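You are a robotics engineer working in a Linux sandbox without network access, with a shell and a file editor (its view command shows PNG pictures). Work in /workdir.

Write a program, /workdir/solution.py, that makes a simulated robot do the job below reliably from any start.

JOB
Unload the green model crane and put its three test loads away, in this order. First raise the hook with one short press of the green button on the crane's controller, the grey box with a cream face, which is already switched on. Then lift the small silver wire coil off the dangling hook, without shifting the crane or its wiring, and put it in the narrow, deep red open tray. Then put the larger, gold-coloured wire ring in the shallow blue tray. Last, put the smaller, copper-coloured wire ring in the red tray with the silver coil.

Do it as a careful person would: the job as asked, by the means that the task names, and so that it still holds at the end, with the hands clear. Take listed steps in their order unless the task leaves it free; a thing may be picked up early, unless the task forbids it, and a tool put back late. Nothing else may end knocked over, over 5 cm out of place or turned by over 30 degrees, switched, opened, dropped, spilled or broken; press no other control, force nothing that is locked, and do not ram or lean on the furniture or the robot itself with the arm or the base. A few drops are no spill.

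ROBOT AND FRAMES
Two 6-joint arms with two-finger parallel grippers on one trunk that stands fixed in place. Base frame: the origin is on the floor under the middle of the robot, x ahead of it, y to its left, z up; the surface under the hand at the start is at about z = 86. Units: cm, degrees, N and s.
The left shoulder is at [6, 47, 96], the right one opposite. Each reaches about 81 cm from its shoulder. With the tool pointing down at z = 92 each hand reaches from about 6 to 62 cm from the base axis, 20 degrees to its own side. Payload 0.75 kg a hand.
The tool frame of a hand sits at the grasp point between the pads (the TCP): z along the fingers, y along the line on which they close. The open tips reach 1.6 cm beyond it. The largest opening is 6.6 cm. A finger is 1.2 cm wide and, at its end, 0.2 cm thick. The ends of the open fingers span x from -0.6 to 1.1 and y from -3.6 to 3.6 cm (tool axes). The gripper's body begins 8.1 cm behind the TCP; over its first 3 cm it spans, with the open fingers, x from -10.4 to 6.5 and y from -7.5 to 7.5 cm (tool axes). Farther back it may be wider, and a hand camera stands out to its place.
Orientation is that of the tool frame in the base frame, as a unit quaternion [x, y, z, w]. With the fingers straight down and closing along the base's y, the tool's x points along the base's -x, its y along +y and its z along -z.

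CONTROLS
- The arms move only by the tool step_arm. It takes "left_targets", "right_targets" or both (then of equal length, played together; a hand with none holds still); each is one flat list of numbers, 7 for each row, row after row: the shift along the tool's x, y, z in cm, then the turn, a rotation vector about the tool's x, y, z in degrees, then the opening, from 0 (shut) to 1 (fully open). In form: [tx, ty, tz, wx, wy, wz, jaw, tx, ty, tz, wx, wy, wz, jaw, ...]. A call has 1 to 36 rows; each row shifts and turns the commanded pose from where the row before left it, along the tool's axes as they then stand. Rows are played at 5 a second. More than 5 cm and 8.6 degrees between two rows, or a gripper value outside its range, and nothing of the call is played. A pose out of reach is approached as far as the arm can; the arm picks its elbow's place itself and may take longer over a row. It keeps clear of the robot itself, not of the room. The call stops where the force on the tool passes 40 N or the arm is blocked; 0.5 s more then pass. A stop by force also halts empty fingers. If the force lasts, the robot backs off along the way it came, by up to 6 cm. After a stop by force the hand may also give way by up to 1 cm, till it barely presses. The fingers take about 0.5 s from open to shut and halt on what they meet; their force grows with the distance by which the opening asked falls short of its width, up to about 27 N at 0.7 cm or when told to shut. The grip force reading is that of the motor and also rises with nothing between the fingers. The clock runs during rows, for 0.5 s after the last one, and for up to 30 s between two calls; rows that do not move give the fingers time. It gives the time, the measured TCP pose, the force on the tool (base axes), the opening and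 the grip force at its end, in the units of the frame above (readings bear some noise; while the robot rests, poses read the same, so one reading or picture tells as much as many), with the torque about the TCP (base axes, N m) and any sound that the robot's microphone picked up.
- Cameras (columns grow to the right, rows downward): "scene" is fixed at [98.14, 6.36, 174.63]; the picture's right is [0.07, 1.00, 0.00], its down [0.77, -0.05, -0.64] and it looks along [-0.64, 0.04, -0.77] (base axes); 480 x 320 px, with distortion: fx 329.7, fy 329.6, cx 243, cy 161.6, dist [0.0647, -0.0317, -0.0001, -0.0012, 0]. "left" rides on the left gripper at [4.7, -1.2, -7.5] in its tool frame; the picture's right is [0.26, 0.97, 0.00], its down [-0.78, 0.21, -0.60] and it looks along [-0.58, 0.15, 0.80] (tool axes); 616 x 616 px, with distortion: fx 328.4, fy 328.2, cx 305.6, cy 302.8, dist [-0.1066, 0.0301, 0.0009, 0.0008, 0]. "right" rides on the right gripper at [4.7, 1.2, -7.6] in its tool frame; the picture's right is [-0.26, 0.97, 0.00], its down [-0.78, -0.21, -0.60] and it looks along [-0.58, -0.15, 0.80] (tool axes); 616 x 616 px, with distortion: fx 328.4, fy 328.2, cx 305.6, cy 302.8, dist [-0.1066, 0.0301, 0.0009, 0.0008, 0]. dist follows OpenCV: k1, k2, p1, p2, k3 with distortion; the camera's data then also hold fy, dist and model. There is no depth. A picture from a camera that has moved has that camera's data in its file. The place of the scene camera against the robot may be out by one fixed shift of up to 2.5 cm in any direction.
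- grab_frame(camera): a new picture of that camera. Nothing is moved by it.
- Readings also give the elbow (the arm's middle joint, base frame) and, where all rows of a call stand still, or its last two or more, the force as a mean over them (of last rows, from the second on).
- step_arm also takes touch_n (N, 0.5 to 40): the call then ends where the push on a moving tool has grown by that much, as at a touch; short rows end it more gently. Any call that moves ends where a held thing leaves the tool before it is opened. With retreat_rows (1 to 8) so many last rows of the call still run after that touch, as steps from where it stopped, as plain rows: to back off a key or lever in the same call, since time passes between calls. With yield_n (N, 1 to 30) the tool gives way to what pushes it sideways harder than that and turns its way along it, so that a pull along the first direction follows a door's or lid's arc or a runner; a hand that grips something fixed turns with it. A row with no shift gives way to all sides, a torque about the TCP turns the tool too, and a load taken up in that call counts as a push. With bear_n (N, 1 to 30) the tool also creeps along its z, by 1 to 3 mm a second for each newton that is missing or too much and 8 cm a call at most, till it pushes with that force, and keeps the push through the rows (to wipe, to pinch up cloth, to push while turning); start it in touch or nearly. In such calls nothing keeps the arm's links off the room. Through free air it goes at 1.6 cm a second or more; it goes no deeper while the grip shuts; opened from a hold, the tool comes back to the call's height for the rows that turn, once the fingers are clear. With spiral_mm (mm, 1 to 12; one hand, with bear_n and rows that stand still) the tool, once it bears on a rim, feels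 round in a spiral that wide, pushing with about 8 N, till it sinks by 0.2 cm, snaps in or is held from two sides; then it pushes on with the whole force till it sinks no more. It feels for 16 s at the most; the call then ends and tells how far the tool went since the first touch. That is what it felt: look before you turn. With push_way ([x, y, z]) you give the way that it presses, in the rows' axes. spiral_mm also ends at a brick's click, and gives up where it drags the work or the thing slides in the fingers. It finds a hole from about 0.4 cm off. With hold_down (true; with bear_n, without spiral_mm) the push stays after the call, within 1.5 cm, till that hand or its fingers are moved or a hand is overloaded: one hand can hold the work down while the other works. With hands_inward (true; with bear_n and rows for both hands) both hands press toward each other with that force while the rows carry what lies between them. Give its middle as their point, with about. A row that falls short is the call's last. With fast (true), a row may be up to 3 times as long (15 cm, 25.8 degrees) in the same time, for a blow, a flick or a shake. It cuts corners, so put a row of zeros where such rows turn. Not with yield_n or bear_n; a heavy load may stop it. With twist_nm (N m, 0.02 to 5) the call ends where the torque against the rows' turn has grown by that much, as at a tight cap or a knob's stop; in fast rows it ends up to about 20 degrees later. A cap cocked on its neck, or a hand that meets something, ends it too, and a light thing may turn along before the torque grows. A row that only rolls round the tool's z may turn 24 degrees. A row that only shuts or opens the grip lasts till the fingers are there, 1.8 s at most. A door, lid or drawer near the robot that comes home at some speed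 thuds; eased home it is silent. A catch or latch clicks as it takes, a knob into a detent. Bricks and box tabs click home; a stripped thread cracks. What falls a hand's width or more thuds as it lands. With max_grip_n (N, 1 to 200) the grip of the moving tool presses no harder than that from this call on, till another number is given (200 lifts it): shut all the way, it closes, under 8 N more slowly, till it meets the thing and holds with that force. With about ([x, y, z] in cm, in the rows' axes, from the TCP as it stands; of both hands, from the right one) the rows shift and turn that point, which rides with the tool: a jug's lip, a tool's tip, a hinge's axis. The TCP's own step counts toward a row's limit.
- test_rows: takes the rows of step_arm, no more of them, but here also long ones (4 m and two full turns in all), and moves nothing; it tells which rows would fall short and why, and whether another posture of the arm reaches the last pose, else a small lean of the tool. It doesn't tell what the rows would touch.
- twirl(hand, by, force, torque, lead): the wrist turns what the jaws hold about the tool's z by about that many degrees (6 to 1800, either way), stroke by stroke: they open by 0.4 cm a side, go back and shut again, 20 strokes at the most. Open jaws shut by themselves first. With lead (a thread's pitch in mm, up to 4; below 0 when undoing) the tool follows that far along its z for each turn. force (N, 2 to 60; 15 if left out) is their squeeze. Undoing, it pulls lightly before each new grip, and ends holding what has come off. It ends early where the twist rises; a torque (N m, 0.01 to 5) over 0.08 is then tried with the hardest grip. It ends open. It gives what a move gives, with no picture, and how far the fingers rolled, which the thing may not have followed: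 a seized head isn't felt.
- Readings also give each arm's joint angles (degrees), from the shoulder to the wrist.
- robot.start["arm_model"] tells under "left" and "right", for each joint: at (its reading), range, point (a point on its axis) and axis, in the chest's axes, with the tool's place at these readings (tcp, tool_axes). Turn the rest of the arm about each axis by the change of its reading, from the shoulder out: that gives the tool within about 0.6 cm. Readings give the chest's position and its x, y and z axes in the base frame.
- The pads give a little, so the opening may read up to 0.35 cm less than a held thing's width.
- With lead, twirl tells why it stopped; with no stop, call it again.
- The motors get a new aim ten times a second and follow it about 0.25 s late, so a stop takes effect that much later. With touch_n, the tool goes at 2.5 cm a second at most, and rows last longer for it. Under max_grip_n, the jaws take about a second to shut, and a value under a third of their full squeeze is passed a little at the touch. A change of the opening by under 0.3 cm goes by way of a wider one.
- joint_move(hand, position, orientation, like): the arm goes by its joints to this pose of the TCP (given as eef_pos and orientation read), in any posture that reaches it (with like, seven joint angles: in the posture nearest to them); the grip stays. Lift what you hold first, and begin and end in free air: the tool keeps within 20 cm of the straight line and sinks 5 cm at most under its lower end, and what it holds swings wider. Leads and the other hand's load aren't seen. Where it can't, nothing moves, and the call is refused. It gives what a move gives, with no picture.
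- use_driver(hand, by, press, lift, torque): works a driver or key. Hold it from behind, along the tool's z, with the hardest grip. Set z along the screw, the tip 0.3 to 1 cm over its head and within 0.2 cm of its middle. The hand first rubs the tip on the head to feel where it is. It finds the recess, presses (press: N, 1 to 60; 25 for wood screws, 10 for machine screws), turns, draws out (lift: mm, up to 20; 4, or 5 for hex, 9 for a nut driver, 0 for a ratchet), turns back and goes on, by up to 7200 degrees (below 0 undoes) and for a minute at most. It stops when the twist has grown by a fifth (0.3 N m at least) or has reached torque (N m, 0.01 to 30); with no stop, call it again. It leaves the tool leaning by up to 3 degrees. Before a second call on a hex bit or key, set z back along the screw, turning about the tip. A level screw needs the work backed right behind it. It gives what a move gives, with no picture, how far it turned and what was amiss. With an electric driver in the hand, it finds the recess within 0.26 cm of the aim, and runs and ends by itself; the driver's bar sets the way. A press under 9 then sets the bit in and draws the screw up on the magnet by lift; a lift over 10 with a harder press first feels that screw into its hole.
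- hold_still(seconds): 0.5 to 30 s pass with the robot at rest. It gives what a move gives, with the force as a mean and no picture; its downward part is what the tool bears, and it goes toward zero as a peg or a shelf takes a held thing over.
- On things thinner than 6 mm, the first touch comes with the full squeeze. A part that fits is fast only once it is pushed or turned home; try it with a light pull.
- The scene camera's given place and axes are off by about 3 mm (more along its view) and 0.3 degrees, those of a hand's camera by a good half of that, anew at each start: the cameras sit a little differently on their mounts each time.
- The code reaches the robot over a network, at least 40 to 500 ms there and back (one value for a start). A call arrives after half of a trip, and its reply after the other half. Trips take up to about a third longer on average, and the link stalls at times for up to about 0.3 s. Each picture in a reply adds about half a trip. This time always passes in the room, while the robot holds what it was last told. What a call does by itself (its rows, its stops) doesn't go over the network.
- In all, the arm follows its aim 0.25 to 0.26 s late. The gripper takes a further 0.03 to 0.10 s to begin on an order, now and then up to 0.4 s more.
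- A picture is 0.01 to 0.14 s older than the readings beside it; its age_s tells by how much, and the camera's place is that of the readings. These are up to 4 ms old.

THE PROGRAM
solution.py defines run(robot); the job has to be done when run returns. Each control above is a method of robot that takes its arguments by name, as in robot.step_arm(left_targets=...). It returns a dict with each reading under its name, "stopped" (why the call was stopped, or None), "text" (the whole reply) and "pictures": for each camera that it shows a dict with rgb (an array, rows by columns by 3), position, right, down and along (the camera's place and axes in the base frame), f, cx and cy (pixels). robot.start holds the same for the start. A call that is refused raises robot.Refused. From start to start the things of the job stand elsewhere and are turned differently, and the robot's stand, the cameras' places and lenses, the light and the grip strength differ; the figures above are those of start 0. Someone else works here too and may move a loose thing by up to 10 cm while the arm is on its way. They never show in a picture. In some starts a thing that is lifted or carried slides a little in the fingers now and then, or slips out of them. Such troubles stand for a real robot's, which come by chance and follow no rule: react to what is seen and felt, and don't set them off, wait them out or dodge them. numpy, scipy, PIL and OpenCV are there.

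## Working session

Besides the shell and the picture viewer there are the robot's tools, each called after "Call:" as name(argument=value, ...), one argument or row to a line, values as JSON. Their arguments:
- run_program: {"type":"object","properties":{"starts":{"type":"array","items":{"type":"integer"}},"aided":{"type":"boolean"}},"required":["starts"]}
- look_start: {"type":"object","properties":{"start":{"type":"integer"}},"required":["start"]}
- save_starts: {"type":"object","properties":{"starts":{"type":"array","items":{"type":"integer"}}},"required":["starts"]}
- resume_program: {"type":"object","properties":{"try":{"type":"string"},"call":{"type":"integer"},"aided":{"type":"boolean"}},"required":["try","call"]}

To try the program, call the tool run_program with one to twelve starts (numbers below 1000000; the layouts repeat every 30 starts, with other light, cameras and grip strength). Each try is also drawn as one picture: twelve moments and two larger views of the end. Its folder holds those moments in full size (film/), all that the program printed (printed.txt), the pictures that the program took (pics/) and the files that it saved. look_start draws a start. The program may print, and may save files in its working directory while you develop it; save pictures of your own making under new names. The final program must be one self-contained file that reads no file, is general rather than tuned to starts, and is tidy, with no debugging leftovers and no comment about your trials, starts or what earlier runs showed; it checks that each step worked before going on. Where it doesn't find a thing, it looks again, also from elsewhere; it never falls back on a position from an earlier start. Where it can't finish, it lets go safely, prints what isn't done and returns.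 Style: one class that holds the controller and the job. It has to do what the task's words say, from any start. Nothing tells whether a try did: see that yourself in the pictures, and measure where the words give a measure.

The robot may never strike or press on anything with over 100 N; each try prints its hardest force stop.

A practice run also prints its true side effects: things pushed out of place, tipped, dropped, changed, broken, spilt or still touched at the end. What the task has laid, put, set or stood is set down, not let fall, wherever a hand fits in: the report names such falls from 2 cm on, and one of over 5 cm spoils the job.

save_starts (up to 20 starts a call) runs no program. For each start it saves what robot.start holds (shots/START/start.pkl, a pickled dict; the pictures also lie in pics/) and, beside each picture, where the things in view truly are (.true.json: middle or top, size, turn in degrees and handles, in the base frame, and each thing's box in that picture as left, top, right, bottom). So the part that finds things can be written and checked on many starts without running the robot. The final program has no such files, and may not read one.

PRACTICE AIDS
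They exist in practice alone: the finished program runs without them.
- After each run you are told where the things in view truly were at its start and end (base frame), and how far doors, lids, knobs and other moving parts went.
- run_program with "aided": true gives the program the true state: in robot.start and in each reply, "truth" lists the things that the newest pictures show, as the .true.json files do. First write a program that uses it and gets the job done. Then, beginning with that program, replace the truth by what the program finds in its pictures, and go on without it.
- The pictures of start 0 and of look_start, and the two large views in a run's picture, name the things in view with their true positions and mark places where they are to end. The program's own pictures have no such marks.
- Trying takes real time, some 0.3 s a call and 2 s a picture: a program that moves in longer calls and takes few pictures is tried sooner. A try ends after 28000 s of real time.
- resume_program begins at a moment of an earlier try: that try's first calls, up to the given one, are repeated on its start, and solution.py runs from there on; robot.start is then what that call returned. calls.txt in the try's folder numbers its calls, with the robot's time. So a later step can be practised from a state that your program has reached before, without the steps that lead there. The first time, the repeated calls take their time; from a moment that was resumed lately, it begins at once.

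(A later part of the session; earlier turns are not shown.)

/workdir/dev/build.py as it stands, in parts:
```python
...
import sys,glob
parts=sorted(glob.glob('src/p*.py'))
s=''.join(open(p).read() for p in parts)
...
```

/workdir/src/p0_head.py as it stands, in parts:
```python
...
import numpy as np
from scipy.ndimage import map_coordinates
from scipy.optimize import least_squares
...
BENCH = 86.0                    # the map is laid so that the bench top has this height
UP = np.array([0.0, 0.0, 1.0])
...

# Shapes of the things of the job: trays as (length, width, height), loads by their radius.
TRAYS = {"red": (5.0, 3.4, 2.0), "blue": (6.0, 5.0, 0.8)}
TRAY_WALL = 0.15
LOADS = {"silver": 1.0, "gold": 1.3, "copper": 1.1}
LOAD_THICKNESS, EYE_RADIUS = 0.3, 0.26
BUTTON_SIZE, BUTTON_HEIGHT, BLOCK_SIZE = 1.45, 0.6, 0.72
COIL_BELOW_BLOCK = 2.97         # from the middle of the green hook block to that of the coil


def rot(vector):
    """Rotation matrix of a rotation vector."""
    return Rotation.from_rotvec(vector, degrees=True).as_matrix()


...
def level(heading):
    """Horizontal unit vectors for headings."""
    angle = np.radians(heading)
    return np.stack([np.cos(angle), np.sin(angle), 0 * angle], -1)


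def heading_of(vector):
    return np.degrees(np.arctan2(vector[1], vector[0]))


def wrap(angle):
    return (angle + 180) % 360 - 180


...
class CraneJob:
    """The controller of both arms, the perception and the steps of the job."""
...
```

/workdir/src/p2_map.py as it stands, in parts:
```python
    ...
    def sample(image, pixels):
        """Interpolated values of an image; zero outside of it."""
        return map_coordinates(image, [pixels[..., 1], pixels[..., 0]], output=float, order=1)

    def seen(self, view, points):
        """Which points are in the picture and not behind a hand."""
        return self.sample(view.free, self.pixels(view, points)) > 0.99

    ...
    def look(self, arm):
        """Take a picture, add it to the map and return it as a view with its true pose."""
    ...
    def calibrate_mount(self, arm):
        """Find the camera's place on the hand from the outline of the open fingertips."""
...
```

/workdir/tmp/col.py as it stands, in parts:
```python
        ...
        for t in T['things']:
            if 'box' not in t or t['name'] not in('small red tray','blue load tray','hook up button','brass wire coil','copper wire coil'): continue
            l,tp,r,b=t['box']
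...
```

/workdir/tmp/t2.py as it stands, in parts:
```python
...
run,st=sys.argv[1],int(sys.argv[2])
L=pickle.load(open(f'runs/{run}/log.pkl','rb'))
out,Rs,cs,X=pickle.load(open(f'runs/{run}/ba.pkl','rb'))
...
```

View /workdir/tmp/v.png

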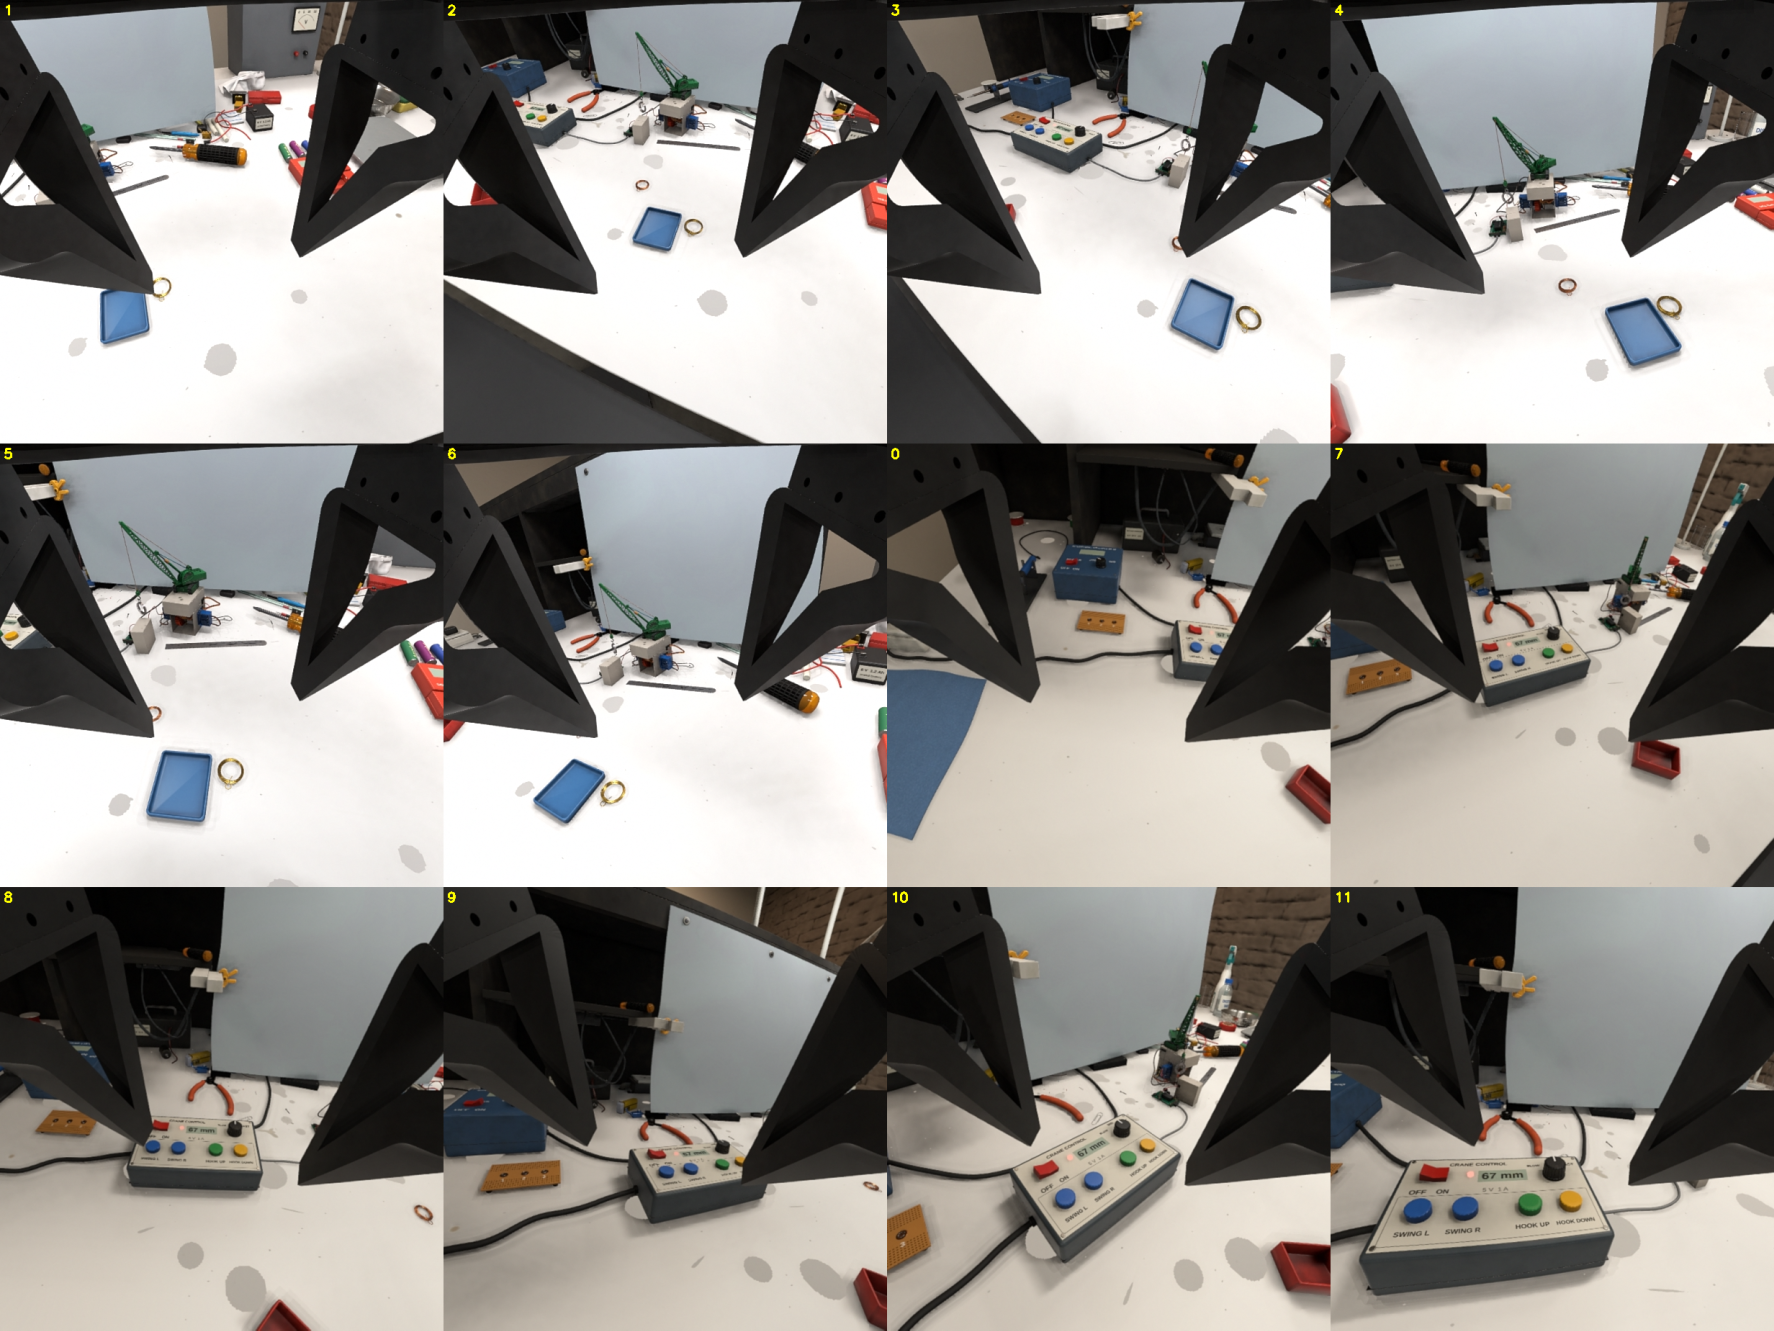

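```bash
cd /workdir; python - <<'EOF'
import re
s=open('src/p0_head.py').read()
a=s.index('# Shapes of the things'); b=s.index('def rot(')
s=s[:a]+'''# Shapes of the things of the job: trays as (length, width, height), loads by their radius.
TRAYS = {"red": (5.0, 3.4, 2.0), "blue": (6.0, 5.0, 0.8)}
TRAY_WALL, TRAY_CORNER = 0.15, 0.3
LOADS = {"silver": 1.0, "gold": 1.3, "copper": 1.1}
LOAD_THICKNESS, EYE_RADIUS = 0.3, 0.26
BUTTON_RADIUS, BUTTON_HEIGHT, BLOCK_RADIUS = 0.68, 0.6, 0.29
COIL_BELOW_BLOCK = 2.5          # from the middle of the green hook block to that of the coil


'''+s[b:]
open('src/p0_head.py','w').write(s)
EOF
cat > src/p3_find.py <<'EOF'
    # ---------------------------------------------------------------- finding things

    @staticmethod
    def tint(view, name):
        """How strongly each pixel of a view shows a colour."""
        r, g, b = np.moveaxis(cv2.GaussianBlur(view.colour, (0, 0), 0.7), 2, 0)
        if name == "red":
            return (r - g - 2 * np.abs(g - b)) / (r + 0.05)
        if name == "blue":
            return np.minimum(b - r, 4 * (b - g)) / (b + 0.05)
        if name == "green":
            return (g - np.maximum(r, b)) / (g + 0.08)
        if name == "warm":
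            return (np.minimum(r, g) - b) / (r + 0.1)
        return 1 - np.minimum(r, b)

    @staticmethod
    def tray_gap(name, place, points):
        """Signed distance, seen from above, of points from a tray at place (x, y, heading)."""
        axes = level(np.array([place[2], place[2] + 90]))[:, :2]
        beyond = np.abs((points[..., :2] - place[:2]) @ axes.T) - np.array(TRAYS[name][:2]) / 2
        beyond += TRAY_CORNER
        return (np.linalg.norm(np.maximum(beyond, 0), axis=-1)
                + np.minimum(beyond.max(-1), 0) - TRAY_CORNER)

    def at_heights(self, view, pixels, heights):
        """Where the rays of pixels meet level planes: (heights, pixels, 3)."""
        rays = self.rays(view, pixels)
        depth = (np.reshape(heights, (-1, 1)) - view.camera[0][2]) / np.minimum(rays[:, 2], -1e-3)
        return view.camera[0] + depth[..., None] * rays

    def spot_tray(self, name, view):
        """The blob whose outline fits the tray best, as (quality, place), or None."""
        length, width, height = TRAYS[name]
        tint, inner = self.tint(view, name), cv2.erode(view.free, np.ones((5, 5)), borderValue=0)
        fits = []
        for threshold in (0.16, 0.28):
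            mask = ((tint > threshold) & (view.free > 0)).astype(np.uint8)
            mask = cv2.morphologyEx(mask, cv2.MORPH_OPEN, np.ones((3, 3)))
            for contour in cv2.findContours(mask, cv2.RETR_EXTERNAL, cv2.CHAIN_APPROX_NONE)[0]:
                pixels = contour[::len(contour) // 120 + 1, 0]
                shown = inner[pixels[:, 1], pixels[:, 0]] > 0
                if len(pixels) < 50 or shown.mean() < 0.7:
                    continue
                points = self.at_heights(view, pixels, BENCH + np.linspace(0, height, 9))
                middle, sides, angle = cv2.minAreaRect(points[4, :, :2].astype(np.float32))
                distance = np.linalg.norm(np.r_[middle, BENCH] - view.camera[0])
                if distance > 45 or not 0.75 * length < max(sides) < length + 3 * height + 1.5:
                    continue
                for turn in (0, 45, 90, 135):
                    fit = least_squares(lambda place: self.tray_gap(name, place, points[:, shown]).min(0),
                                        [*middle, angle + turn], x_scale=[1, 1, 20], loss="cauchy",
                                        f_scale=0.1, max_nfev=25)
                    agreement = np.exp(-(fit.fun / (0.06 + distance / 300)) ** 2).mean()
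                    fits.append((agreement * shown.mean(), fit.x))
        best = max(fits, key=lambda fit: fit[0], default=(0,))
        return best if best[0] > 0.55 else None

    def spot_ring(self, name, view, around=None, reach=22.0, ink="dark", floor=0.0):
        """The best flat-lying ring of a load's size and colour, as (quality, place), or None.

        The place is (x, y, heading of the eye). The search covers a square round a point.
        """
        radius, height = LOADS[name] - 0.17, BENCH + floor + LOAD_THICKNESS / 2
        if around is None:
            around = self.at_heights(view, [view.arm.lens[:2, 2] + [0, -40]], height)[0, 0]
        image = np.clip(self.tint(view, ink), 0, 0.6)
        steps = np.arange(-reach, reach, 0.08)
        grid = np.dstack([*np.meshgrid(around[0] + steps, around[1] + steps),
                          np.full((len(steps),) * 2, height)])
        plan = cv2.remap(image * view.free, self.pixels(view, grid).astype(np.float32), None,
                         cv2.INTER_LINEAR)
        off_wire = np.hypot(*np.mgrid[-24:25, -24:25]) * 0.08 - radius
        on, off = np.exp(-(off_wire / 0.12) ** 2), np.exp(-((np.abs(off_wire) - 0.5) / 0.12) ** 2)
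        response = cv2.filter2D(plan, -1, on / on.sum() - off / off.sum())
        peaks = (response == cv2.dilate(response, np.ones((15, 15)))) & (response > 0.03)
        circle, fits = level(np.arange(0, 360, 5)), []
        for middle in grid[peaks][np.argsort(-response[peaks])[:25]]:
            sizes = radius + np.array([-0.5, 0, 0.5, -0.2, -0.1, 0.1, 0.2])
            points = middle + sizes[:, None, None] * circle
            shown = self.seen(view, points).all(0)
            if shown.mean() < 0.8 or np.linalg.norm(middle - view.camera[0]) > 36:
                continue
            pixels = self.pixels(view, points[:, shown])
            values = self.sample(image, pixels)
            contrast = np.percentile(values[1] - np.maximum(values[0], values[2]), 40)
            weights = np.maximum(values[1:].mean(1) - values[[0, 2]].mean(), 0)[[0, 2, 3, 4, 5]]
            size_miss = weights @ (sizes[[1, 3, 4, 5, 6]] - radius) / (weights.sum() + 1e-6)
            r, g, b = (self.sample(view.colour[..., k], pixels[1]).mean() for k in range(3))
            colour = "silver" if r - b < 0.08 else "gold" if g - b > 0.52 * (r - b) else "copper"
            if contrast > 0.07 and abs(size_miss) < 0.06 and (colour == name or floor):
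                eyes = middle + (radius + 0.4) * circle[:, None] + 0.22 * circle[::6]
                eye = 5 * np.minimum(self.sample(image, self.pixels(view, eyes)), 0.25).mean(1).argmax()
                fits.append((contrast * shown.mean(), np.array([*middle[:2], eye])))
        return max(fits, key=lambda fit: fit[0], default=None)

    def green_knobs(self, views, radius):
        """Places of green things of a size that several views agree on, best first."""
        blobs = []
        for view in views:
            mask = ((self.tint(view, "green") > 0.17) & (view.free > 0)).astype(np.uint8)
            depth = cv2.distanceTransform(mask, cv2.DIST_L2, cv2.DIST_MASK_PRECISE)
            count, labels = cv2.connectedComponents((depth > 1.5).astype(np.uint8))
            for k in range(1, count):
                rows, columns = np.nonzero(labels == k)
                inner = depth[rows, columns]
                core = np.maximum(inner - 0.5 * inner.max(), 0)
                pixel = np.array([columns, rows]) @ core / core.sum()
                rim = pixel + (inner.max() + 2) * level(np.arange(0, 360, 45))[:, :2]
                if len(rows) < 7 * inner.max() ** 2 and self.sample(view.free, rim).min() > 0.99:
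                    blobs.append((view, self.rays(view, pixel)[0], inner.max() / view.arm.lens[0, 0]))
        if len(blobs) < 2:
            return []
        owners = np.array([blob[0].number for blob in blobs])
        origins = np.array([blob[0].camera[0] for blob in blobs])
        rays, angles = (np.array([blob[k] for blob in blobs]) for k in (1, 2))
        across = np.eye(3) - rays[:, :, None] * rays[:, None, :]
        found = []
        for pair in combinations(range(len(blobs)), 2):
            use = np.array(pair)
            if owners[pair[0]] == owners[pair[1]] or rays[pair[0]] @ rays[pair[1]] > 0.99:
                continue
            weights = np.ones(len(blobs))
            for _ in range(2):
                matrix = np.einsum("n,nij->ij", weights[use], across[use])
                place = np.linalg.solve(matrix + 1e-9 * np.eye(3), np.einsum(
                    "n,nij,nj->i", weights[use], across[use], origins[use]))
                distance = np.maximum(((place - origins) * rays).sum(1), 1e-3)
                miss = np.linalg.norm(np.einsum("nij,nj->ni", across, place - origins), axis=1)
                use = np.flatnonzero((miss < 0.08 + 0.006 * distance)
                                     & (np.abs(angles * distance / radius - 1) < 0.35))
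                weights = (20 / distance) ** 2
            if len(set(owners[use])) >= min(3, len(views)) and set(pair) <= set(use):
                found.append((weights[use].sum(), place))
        return [place for _, place in sorted(found, key=lambda item: -item[0])]

    def colour_around(self, views, place, radius):
        """The median colour on a level circle."""
        points = place + radius * level(np.arange(0, 360, 20))
        colours = [view.colour[tuple(self.pixels(view, points[self.seen(view, points)]).T[::-1].astype(int))]
                   for view in views]
        return np.median(np.vstack(colours), axis=0)

    def spot_button(self, views):
        """The middle of the top of the green button that stands on a cream face, or None."""
        for place in self.green_knobs(views, BUTTON_RADIUS):
            r, g, b = self.colour_around(views, place - UP * BUTTON_HEIGHT / 2, 1.4)
            if place[2] > BENCH + 2 and g > 0.5 and r > g > b + 0.03:
                return place + UP * BUTTON_HEIGHT / 2
        return None

    def spot_block(self, views):
        """The middle of the green hook block, which hangs in free air, or None."""
        for place in self.green_knobs(views, BLOCK_RADIUS):
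            r, g, b = self.colour_around(views, place, 0.8)
            if place[2] > BENCH + 4 and g < 1.1 * max(r, b):
                return place
        return None

EOF
cat > dev/off.py <<'EOF'
import sys,pickle,time,glob,json
exec(''.join(open(p).read() for p in sorted(glob.glob('src/p*.py'))))
np.set_printoptions(suppress=True,linewidth=170,precision=2)
def truth(st):
    T={}
    for f in glob.glob(f'shots/{st%30}/pics/*.true.json'):
        for t in json.load(open(f))['things']: T[t['name']]=t
    return T
class Fake:
    def grab_frame(s,camera): return s.cur['reply']
def replay(run,upto=None,cal=(6,11),cb=None):
    L=pickle.load(open(f'runs/{run}/log.pkl','rb'));f=Fake();f.start=pickle.load(open(f'runs/{run}/start.pkl','rb'))
    J=CraneJob(f);J.all=[]
    for i,l in enumerate(L[:upto]):
        if l['cam']=='scene': continue
        f.cur=l;J.now=l['last'];arm=getattr(J,l['cam'])
        for a in (J.left,J.right): a.opening=J.width(a)
        v=J.look(arm);v.tag=l['tag'];J.all.append(v)
        if i in cal: J.calibrate_mount(arm)
        if cb: cb(J,i,v)
    return J
def crop(J,v,P,half,size=300,marks=None):
    d=P-v.camera[0];dist=np.linalg.norm(d);d/=dist
    r=np.cross(d,UP);r/=np.linalg.norm(r);u=np.cross(r,d)
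    g=np.linspace(-half,half,size)
    pts=P+g[None,:,None]*r-g[:,None,None]*u
    px=J.pixels(v,pts).astype(np.float32)
    im=cv2.remap(v.colour,px[...,0],px[...,1],cv2.INTER_CUBIC)
    im=np.clip(im*220,0,255).astype(np.uint8)[:,:,::-1].copy()
    cv2.putText(im,f'{v.number} {getattr(v,"tag","")} d{dist:.0f} h{heading_of(d):.0f} p{np.degrees(np.arcsin(-d[2])):.0f}',(3,14),0,0.45,(0,0,255),1)
    for m in ([] if marks is None else marks):
        e=m-v.camera[0];e=e/(e@d)*dist
        cv2.circle(im,(int(size/2+e@r/half*size/2),int(size/2-e@u/half*size/2)),1,(0,255,255),-1)
    return im
def sheet(ims,cols=4,name='tmp/v.png'):
    ims=list(ims)
    while len(ims)%cols: ims.append(ims[0]*0)
    cv2.imwrite(name,np.vstack([np.hstack(ims[r:r+cols]) for r in range(0,len(ims),cols)]))
EOF
cat > tmp/t4.py <<'EOF'
exec(open('dev/off.py').read())
for run in sys.argv[1:]:
    st=int(run.split('start')[1]);T=truth(st)
    J=replay(run);t=time.time()
    b=np.array(T['hook up button']['centre'])
    tr={'red':T['small red tray'],'blue':T['blue load tray'],'gold':T['brass wire coil'],'copper':T['copper wire coil']}
    print('==',run)
    for n,tt in tr.items():
        s=''
        for v in J.all:
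            r=J.spot_tray(n,v) if n in TRAYS else J.spot_ring(n,v)
            if r is None: continue
            d=r[1][:2]-tt['centre'][:2]-([.25,0] if n in LOADS else 0)
            a=(r[1][2]-tt['yaw']-(90 if n=='red' else 0)+90)%180-90 if n in TRAYS else wrap(r[1][2]-180)
            s+=f' [{v.number} q{r[0]:.2f} {d[0]:.2f},{d[1]:.2f},{a:.0f}]'
        print(n,s)
    for vs in (J.all[1:7],J.all[7:],J.all):
        bt=J.spot_button(vs);bl=J.spot_block(vs)
        print('button',None if bt is None else bt-b-[0,0,.3],'block',None if bl is None else bl-b-[8.1,-20.5,1.4])
    print('%.1fs'%(time.time()-t))
EOF
python tmp/t4.py 008_start{3,4,8,24,27,13}
```

```text
== 008_start3
red  [2 q0.67 -0.18,0.24,-3] [3 q0.69 -0.16,0.22,1] [4 q0.74 -0.15,0.19,-1] [8 q0.87 -0.19,0.07,-1]
blue  [2 q0.64 0.18,-0.36,90] [5 q0.58 -0.05,0.31,-0] [6 q0.57 -0.04,0.36,2]
gold  [1 q0.45 -0.09,0.22,0] [5 q0.48 -0.12,0.25,0] [6 q0.50 -0.09,0.27,0]
copper  [2 q0.31 -0.24,0.20,-105] [3 q0.35 -0.19,0.22,-100] [4 q0.35 -0.23,0.22,-110] [5 q0.36 -0.16,0.25,-90] [6 q0.36 -0.13,0.19,-95]
button None block [ 2.4  -2.45  6.61]
button [-0.21  0.21 -0.02] block None
button [-0.2   0.2  -0.03] block [-0.    0.32  1.93]
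6.5s
== 008_start4
red  [2 q0.73 0.02,0.80,2] [4 q0.76 0.04,0.74,0] [5 q0.71 0.01,0.85,2] [6 q0.70 -0.05,0.86,-2]
blue  [1 q0.89 -0.07,0.46,2] [2 q0.62 -0.06,0.52,1] [3 q0.91 -0.03,0.33,2] [5 q0.88 -0.14,0.50,2] [6 q0.69 -0.13,0.69,1]
gold  [1 q0.45 0.22,0.55,0] [3 q0.33 0.18,0.73,10] [4 q0.45 0.23,0.56,0] [5 q0.47 0.24,0.52,0] [6 q0.42 0.23,0.55,0]
copper  [4 q0.41 0.03,0.64,0] [5 q0.37 0.04,0.68,0] [6 q0.40 0.03,0.71,5]
button None block [ 2.53 -1.77  6.77]
button [-0.22  0.89  0.01] block None
button [-0.35  0.97  0.13] block [ 2.53 -1.77  6.77]
6.0s
== 008_start8
red  [2 q0.66 0.19,-0.04,0] [3 q0.68 0.25,-0.06,-1] [4 q0.67 0.19,-0.10,-3] [5 q0.72 0.19,-0.06,-1] [6 q0.61 0.21,0.02,-1]
blue  [1 q0.71 0.03,0.09,-1] [5 q0.63 -0.10,0.13,-1]
gold  [1 q0.49 -0.11,0.02,0] [4 q0.44 -0.10,0.05,-5] [5 q0.47 -0.05,-0.01,0] [6 q0.47 -0.04,-0.04,0]
copper  [4 q0.08 0.10,-0.11,-75] [5 q0.29 0.15,-0.17,-75] [6 q0.32 0.16,-0.20,-65]
button None block [ 0.67 -1.96  8.22]
button [ 0.6  -0.62  0.11] block None
button [ 0.46 -0.5   0.2 ] block [ 0.67 -1.96  8.22]
6.3s
== 008_start24
red 
blue  [1 q0.61 0.00,0.22,0] [2 q0.58 0.05,0.29,2] [3 q0.73 -0.02,0.23,1] [4 q0.60 -0.00,0.11,1] [5 q0.76 -0.10,0.23,1] [6 q0.59 -0.11,0.45,1]
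gold  [2 q0.40 0.01,0.22,-5] [3 q0.43 -0.02,0.20,0] [4 q0.37 -0.05,0.16,-100] [5 q0.49 -0.06,0.21,0] [6 q0.45 -0.10,0.24,-90]
copper  [4 q0.36 -0.17,0.32,-5]
button None block [ 0.1  -0.01 10.38]
button [-0.51  0.35  0.01] block None
button [-0.52  0.35  0.02] block [ 2.29 -2.19  6.76]
5.7s
== 008_start27
red  [2 q0.63 -0.65,0.11,5] [3 q0.74 -0.67,0.14,0] [4 q0.86 -0.65,0.15,0] [8 q0.67 -0.59,-0.25,1]
blue  [3 q0.69 -0.55,0.07,-0] [4 q0.69 -0.54,0.06,-0] [5 q0.79 -0.61,0.14,0] [6 q0.73 -0.57,0.31,-0]
gold  [1 q0.47 -0.61,0.12,0] [4 q0.50 -0.59,0.12,0] [5 q0.48 -0.60,0.13,0] [6 q0.46 -0.62,0.13,0]
copper  [4 q0.45 -0.63,0.12,0] [5 q0.36 -0.64,0.13,0] [6 q0.41 -0.58,0.13,0]
button None block None
button [-0.77 -0.08  0.06] block None
button [-0.83 -0.04  0.09] block [-0.57  0.21  2.02]
5.6s
== 008_start13
red  [2 q0.76 0.14,0.02,1] [4 q0.73 0.18,-0.05,-0] [5 q0.65 0.15,0.04,1] [6 q0.63 0.23,0.15,3]
blue  [1 q0.64 0.24,0.04,-0] [3 q0.66 0.17,0.03,1] [4 q0.67 0.23,-0.09,0] [5 q0.76 0.17,0.03,-0] [6 q0.58 0.27,0.07,0]
gold  [1 q0.41 0.27,0.04,-5] [3 q0.47 0.21,0.05,0] [4 q0.44 0.27,0.01,-5] [5 q0.46 0.19,0.08,0] [6 q0.43 0.26,0.04,0]
copper  [1 q0.24 0.15,0.04,-20] [4 q0.39 0.15,0.01,0] [5 q0.30 0.15,-0.00,-10] [6 q0.37 0.22,0.04,0]
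button None block [ 0.62 -1.3   8.38]
button [-0.47 -0.31  0.36] block None
button [-0.37 -0.41  0.24] block [ 0.62 -1.3   8.38]
6.5s
```

```bash
cd /workdir; cat > tmp/t5.py <<'EOF'
exec(open('dev/off.py').read())
ims=[]
for run in sys.argv[1:]:
    st=int(run.split('start')[1]);T=truth(st)
    J=replay(run)
    P=J.spot_button(J.all[7:])+[8.1,-20.5,3.1]
    vs=[v for v in sorted(J.all,key=lambda v:np.linalg.norm(v.camera[0]-P)) if J.seen(v,P[None])[0]][:3]
    for v in vs:
        ims.append(crop(J,v,P+[0,0,2.5],6,240))
        c=v.colour;t=J.tint(v,'green');v.colour=np.dstack([t>0.1,t>0.17,t>0.3]).astype(np.float32);ims.append(crop(J,v,P+[0,0,2.5],6,240));v.colour=c
sheet(ims,6)
EOF
python tmp/t5.py 008_start{3,4,8,24,27,13}
```

```text
(no output)
```

View /workdir/tmp/v.png

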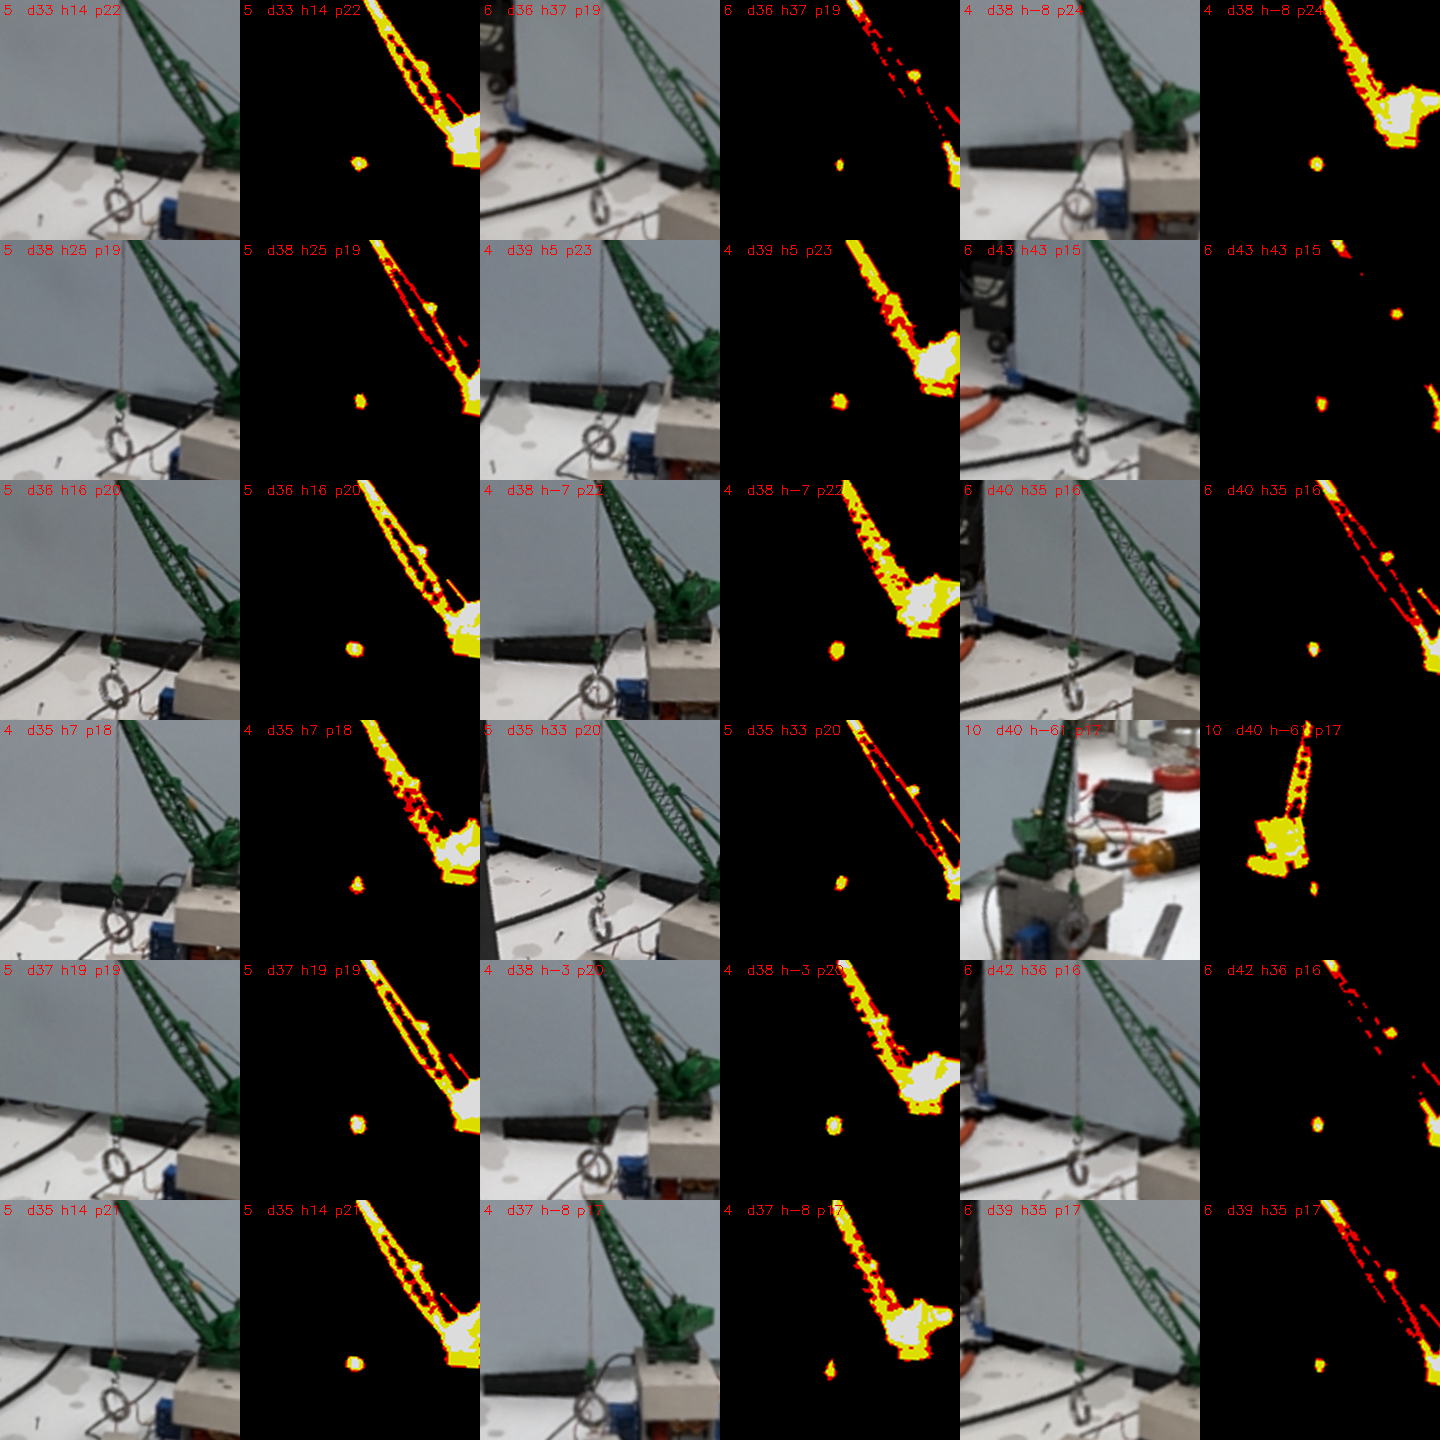

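```bash
cd /workdir; python - <<'EOF'
s=open('src/p3_find.py').read()
s=s.replace('''            return (g - np.maximum(r, b)) / (g + 0.08)
''','''            return np.min([g - r, g - (r + b) / 2, g - b + 0.08], axis=0)
''')
a=s.index('            mask = ((self.tint(view, "green") > 0.17)'); b=s.index('        if len(blobs) < 2:')
s=s[:a]+'''            green = self.tint(view, "green") * view.free
            labels = label(green > 0.03)[0]
            for k, box in enumerate(find_objects(labels)):
                patch = green[box] * (labels[box] == k + 1)
                core = np.maximum(patch - 0.5 * patch.max(), 0)
                size = np.sqrt((core > 0).sum() / np.pi)
                pixel = (np.array(center_of_mass(core)) + [box[0].start, box[1].start])[::-1]
                rim = pixel + 1.3 * size * level(np.arange(0, 360, 45))[:, :2]
                if (patch.max() > 0.06 and size > 1.5 and max(patch.shape) < 6 * size
                        and self.sample(view.free, rim).min() > 0.99):
                    blobs.append((view, self.rays(view, pixel)[0], size / view.arm.lens[0, 0]))
'''+s[b:]
s=s.replace('''                    fit = least_squares(lambda place: self.tray_gap(name, place, points[:, shown]).min(0),
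                                        [*middle, angle + turn], x_scale=[1, 1, 20], loss="cauchy",
                                        f_scale=0.1, max_nfev=25)
                    agreement = np.exp(-(fit.fun / (0.06 + distance / 300)) ** 2).mean()
                    fits.append((agreement * shown.mean(), fit.x))''','''                    fit = least_squares(
                        lambda x: self.tray_gap(name, x[:3], points[:, shown]).min(0) - x[3],
                        [*middle, angle + turn, 0], x_scale=[1, 1, 20, 1], loss="cauchy", f_scale=0.1,
                        bounds=([-np.inf] * 3 + [-0.1], [np.inf] * 3 + [0.22]), max_nfev=25)
                    agreement = np.exp(-(fit.fun / (0.05 + distance / 400)) ** 2).mean()
                    fits.append((agreement * shown.mean(), fit.x[:3], fit.x[3]))''')
s=s.replace('''                eyes = middle + (radius + 0.4) * circle[:, None] + 0.22 * circle[::6]
                eye = 5 * np.minimum(self.sample(image, self.pixels(view, eyes)), 0.25).mean(1).argmax()
''','''                eyes = middle + (radius + 0.4) * circle[:, None] + 0.22 * circle[::6]
                wire = self.sample(self.tint(view, "dark" if name == "silver" else "warm"),
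                                   self.pixels(view, eyes))
                eye = 5 * np.percentile(wire, 35, axis=1).argmax()
''')
s=s.replace('''            r, g, b = self.colour_around(views, place, 0.8)
            if place[2] > BENCH + 4 and g < 1.1 * max(r, b):
                return place''','''            if place[2] > BENCH + 4 and np.linalg.norm(place - views[-1].camera[0]) < 70:
                return place''')
open('src/p3_find.py','w').write(s)
s=open('src/p0_head.py').read()
s=s.replace('from scipy.ndimage import map_coordinates','from scipy.ndimage import center_of_mass, find_objects, label, map_coordinates')
s=s.replace('0.68, 0.6, 0.29','0.72, 0.6, 0.36')
open('src/p0_head.py','w').write(s)
EOF
sed -i "s/{a:.0f}\]'/{a:.0f}'+(f' m{r[2]:.2f}]' if len(r)>2 else ']')/" tmp/t4.py; python tmp/t4.py 008_start{3,4,8,24,27,13}
```

```text
== 008_start3
red  [2 q0.85 -0.22,0.21,-1 m-0.10] [3 q0.89 -0.20,0.20,-1 m-0.10] [4 q0.84 -0.21,0.18,-1 m-0.08] [8 q0.90 -0.20,0.08,-1 m-0.05]
blue  [2 q0.70 0.24,-0.42,90 m0.08] [4 q0.61 0.39,-0.58,-90 m0.22] [5 q0.72 -0.17,0.26,1 m-0.10] [6 q0.70 -0.12,0.26,0 m-0.10]
gold  [1 q0.45 -0.09,0.22,0] [5 q0.48 -0.12,0.25,0] [6 q0.50 -0.09,0.27,0]
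copper  [2 q0.31 -0.24,0.20,0] [3 q0.35 -0.19,0.22,0] [4 q0.35 -0.23,0.22,-5] [5 q0.36 -0.16,0.25,0] [6 q0.36 -0.13,0.19,0]
button None block [-0.1   0.28  1.96]
button [-0.2   0.19  0.11] block None
button [-0.2   0.18  0.1 ] block [-0.21  0.31  2.05]
6.2s
== 008_start4
red  [2 q0.86 -0.00,0.85,-0 m-0.10] [4 q0.84 -0.05,0.74,2 m-0.09] [5 q0.87 -0.05,0.84,0 m-0.10] [6 q0.83 -0.06,0.83,-1 m-0.10]
blue  [1 q0.94 -0.08,0.47,2 m-0.05] [2 q0.77 0.00,0.47,2 m-0.09] [3 q0.95 -0.04,0.32,2 m-0.04] [5 q0.86 -0.14,0.49,2 m-0.02] [6 q0.75 -0.09,0.64,1 m-0.08]
gold  [1 q0.45 0.22,0.55,0] [3 q0.33 0.18,0.73,10] [4 q0.45 0.23,0.56,0] [5 q0.47 0.24,0.52,0] [6 q0.42 0.23,0.55,0]
copper  [4 q0.41 0.03,0.64,5] [5 q0.37 0.04,0.68,10] [6 q0.40 0.03,0.71,-125]
button None block [-0.04  0.92  2.14]
button [-0.23  0.89  0.18] block None
button [-0.34  0.96  0.28] block [-0.04  0.92  2.14]
5.8s
== 008_start8
red  [2 q0.84 0.08,-0.05,-2 m-0.10] [3 q0.71 0.19,-0.09,-1 m-0.06] [4 q0.91 0.17,-0.13,-1 m-0.10] [5 q0.91 0.15,-0.06,-2 m-0.08] [6 q0.75 0.15,-0.06,-1 m-0.10]
blue  [1 q0.86 -0.05,0.12,-1 m-0.09] [4 q0.64 -0.09,0.07,-1 m-0.10] [5 q0.84 -0.06,0.12,-1 m-0.08]
gold  [1 q0.49 -0.11,0.02,0] [4 q0.44 -0.10,0.05,0] [5 q0.47 -0.05,-0.01,0] [6 q0.47 -0.04,-0.04,0]
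copper  [4 q0.08 0.10,-0.11,-65] [5 q0.29 0.15,-0.17,-55] [6 q0.32 0.16,-0.20,-20]
button None block [ 0.26 -0.44  2.04]
button [ 0.59 -0.62  0.22] block None
button [ 0.45 -0.5   0.32] block [ 0.26 -0.44  2.04]
5.9s
== 008_start24
red  [7 q0.70 -0.34,0.10,0 m-0.10] [10 q0.68 -0.33,0.06,0 m-0.10]
blue  [1 q0.72 -0.09,0.27,1 m-0.09] [2 q0.77 -0.08,0.24,1 m-0.10] [3 q0.85 -0.11,0.21,1 m-0.09] [4 q0.95 -0.09,0.16,1 m-0.10] [5 q0.94 -0.13,0.22,1 m-0.07] [6 q0.81 -0.13,0.31,2 m-0.10]
gold  [2 q0.40 0.01,0.22,0] [3 q0.43 -0.02,0.20,0] [4 q0.37 -0.05,0.16,0] [5 q0.49 -0.06,0.21,0] [6 q0.45 -0.10,0.24,0]
copper  [4 q0.36 -0.17,0.32,0]
button None block [-0.2   0.51  2.03]
button [-0.49  0.33  0.16] block None
button [-0.5   0.34  0.16] block [-0.25  0.52  2.01]
6.1s
== 008_start27
red  [2 q0.76 -0.67,0.13,1 m-0.10] [3 q0.88 -0.69,0.15,1 m-0.09] [4 q0.93 -0.66,0.16,0 m-0.05] [8 q0.74 -0.66,-0.19,-1 m-0.08]
blue  [1 q0.67 -0.61,0.18,0 m-0.10] [2 q0.72 -0.59,0.15,-0 m-0.10] [3 q0.85 -0.63,0.10,-0 m-0.10] [4 q0.88 -0.62,0.10,0 m-0.10] [5 q0.96 -0.63,0.13,-0 m-0.07] [6 q0.70 -0.65,0.21,-0 m-0.09]
gold  [1 q0.47 -0.61,0.12,0] [4 q0.50 -0.59,0.12,0] [5 q0.48 -0.60,0.13,0] [6 q0.46 -0.62,0.13,0]
copper  [4 q0.45 -0.63,0.12,0] [5 q0.36 -0.64,0.13,5] [6 q0.41 -0.58,0.13,-120]
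button None block [-0.58  0.19  2.08]
button [-0.79 -0.08  0.21] block None
button [-0.85 -0.04  0.24] block [-0.58  0.19  2.08]
5.6s
== 008_start13
red  [2 q0.84 0.13,0.03,-0 m-0.10] [4 q0.87 0.12,-0.02,1 m-0.10] [5 q0.86 0.08,0.02,-0 m-0.10] [6 q0.73 0.11,-0.01,-1 m-0.10]
blue  [1 q0.93 0.17,0.02,0 m-0.10] [2 q0.58 0.18,-0.03,-1 m-0.10] [3 q0.91 0.19,-0.03,0 m-0.10] [4 q0.74 0.16,0.02,-1 m-0.10] [5 q0.96 0.15,0.03,0 m-0.07] [6 q0.92 0.20,-0.01,0 m-0.10]
gold  [1 q0.41 0.27,0.04,0] [3 q0.47 0.21,0.05,0] [4 q0.44 0.27,0.01,-5] [5 q0.46 0.19,0.08,0] [6 q0.43 0.26,0.04,0]
copper  [1 q0.24 0.15,0.04,5] [4 q0.39 0.15,0.01,-10] [5 q0.30 0.15,-0.00,0] [6 q0.37 0.22,0.04,5]
button None block [0.08 0.1  2.13]
button [-0.49 -0.31  0.46] block None
button [-0.38 -0.42  0.34] block [0.08 0.1  2.13]
6.0s
```

```bash
cd /workdir; cat > tmp/t6.py <<'EOF'
exec(open('dev/off.py').read())
ims=[]
def marks(n,pl):
    L,W,H=TRAYS[n];ax=level(np.array([pl[2],pl[2]+90]));P=[]
    for s,t in product((1,-1),(1,-1)):
        for z in (0,H): P.append(np.r_[pl[:2],BENCH+z]+s*L/2*ax[0]+t*W/2*ax[1])
    return P
for run,items in (('008_start3',[('blue',2),('blue',4),('blue',5),('red',8)]),('008_start13',[('red',4),('blue',5)]),('008_start8',[('red',5),('red',3)])):
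    J=replay(run)
    for n,i in items:
        v=J.all[i];r=J.spot_tray(n,v);P=np.r_[r[1][:2],BENCH+.5]
        ims.append(crop(J,v,P,4.5,300,marks(n,r[1])))
        c=v.colour;t=J.tint(v,n)*v.free;v.colour=np.dstack([t>0.1,t>0.16,t>0.28]).astype(np.float32);ims.append(crop(J,v,P,4.5,300));v.colour=c
sheet(ims,4)
EOF
python tmp/t6.py
```

```text
(no output)
```

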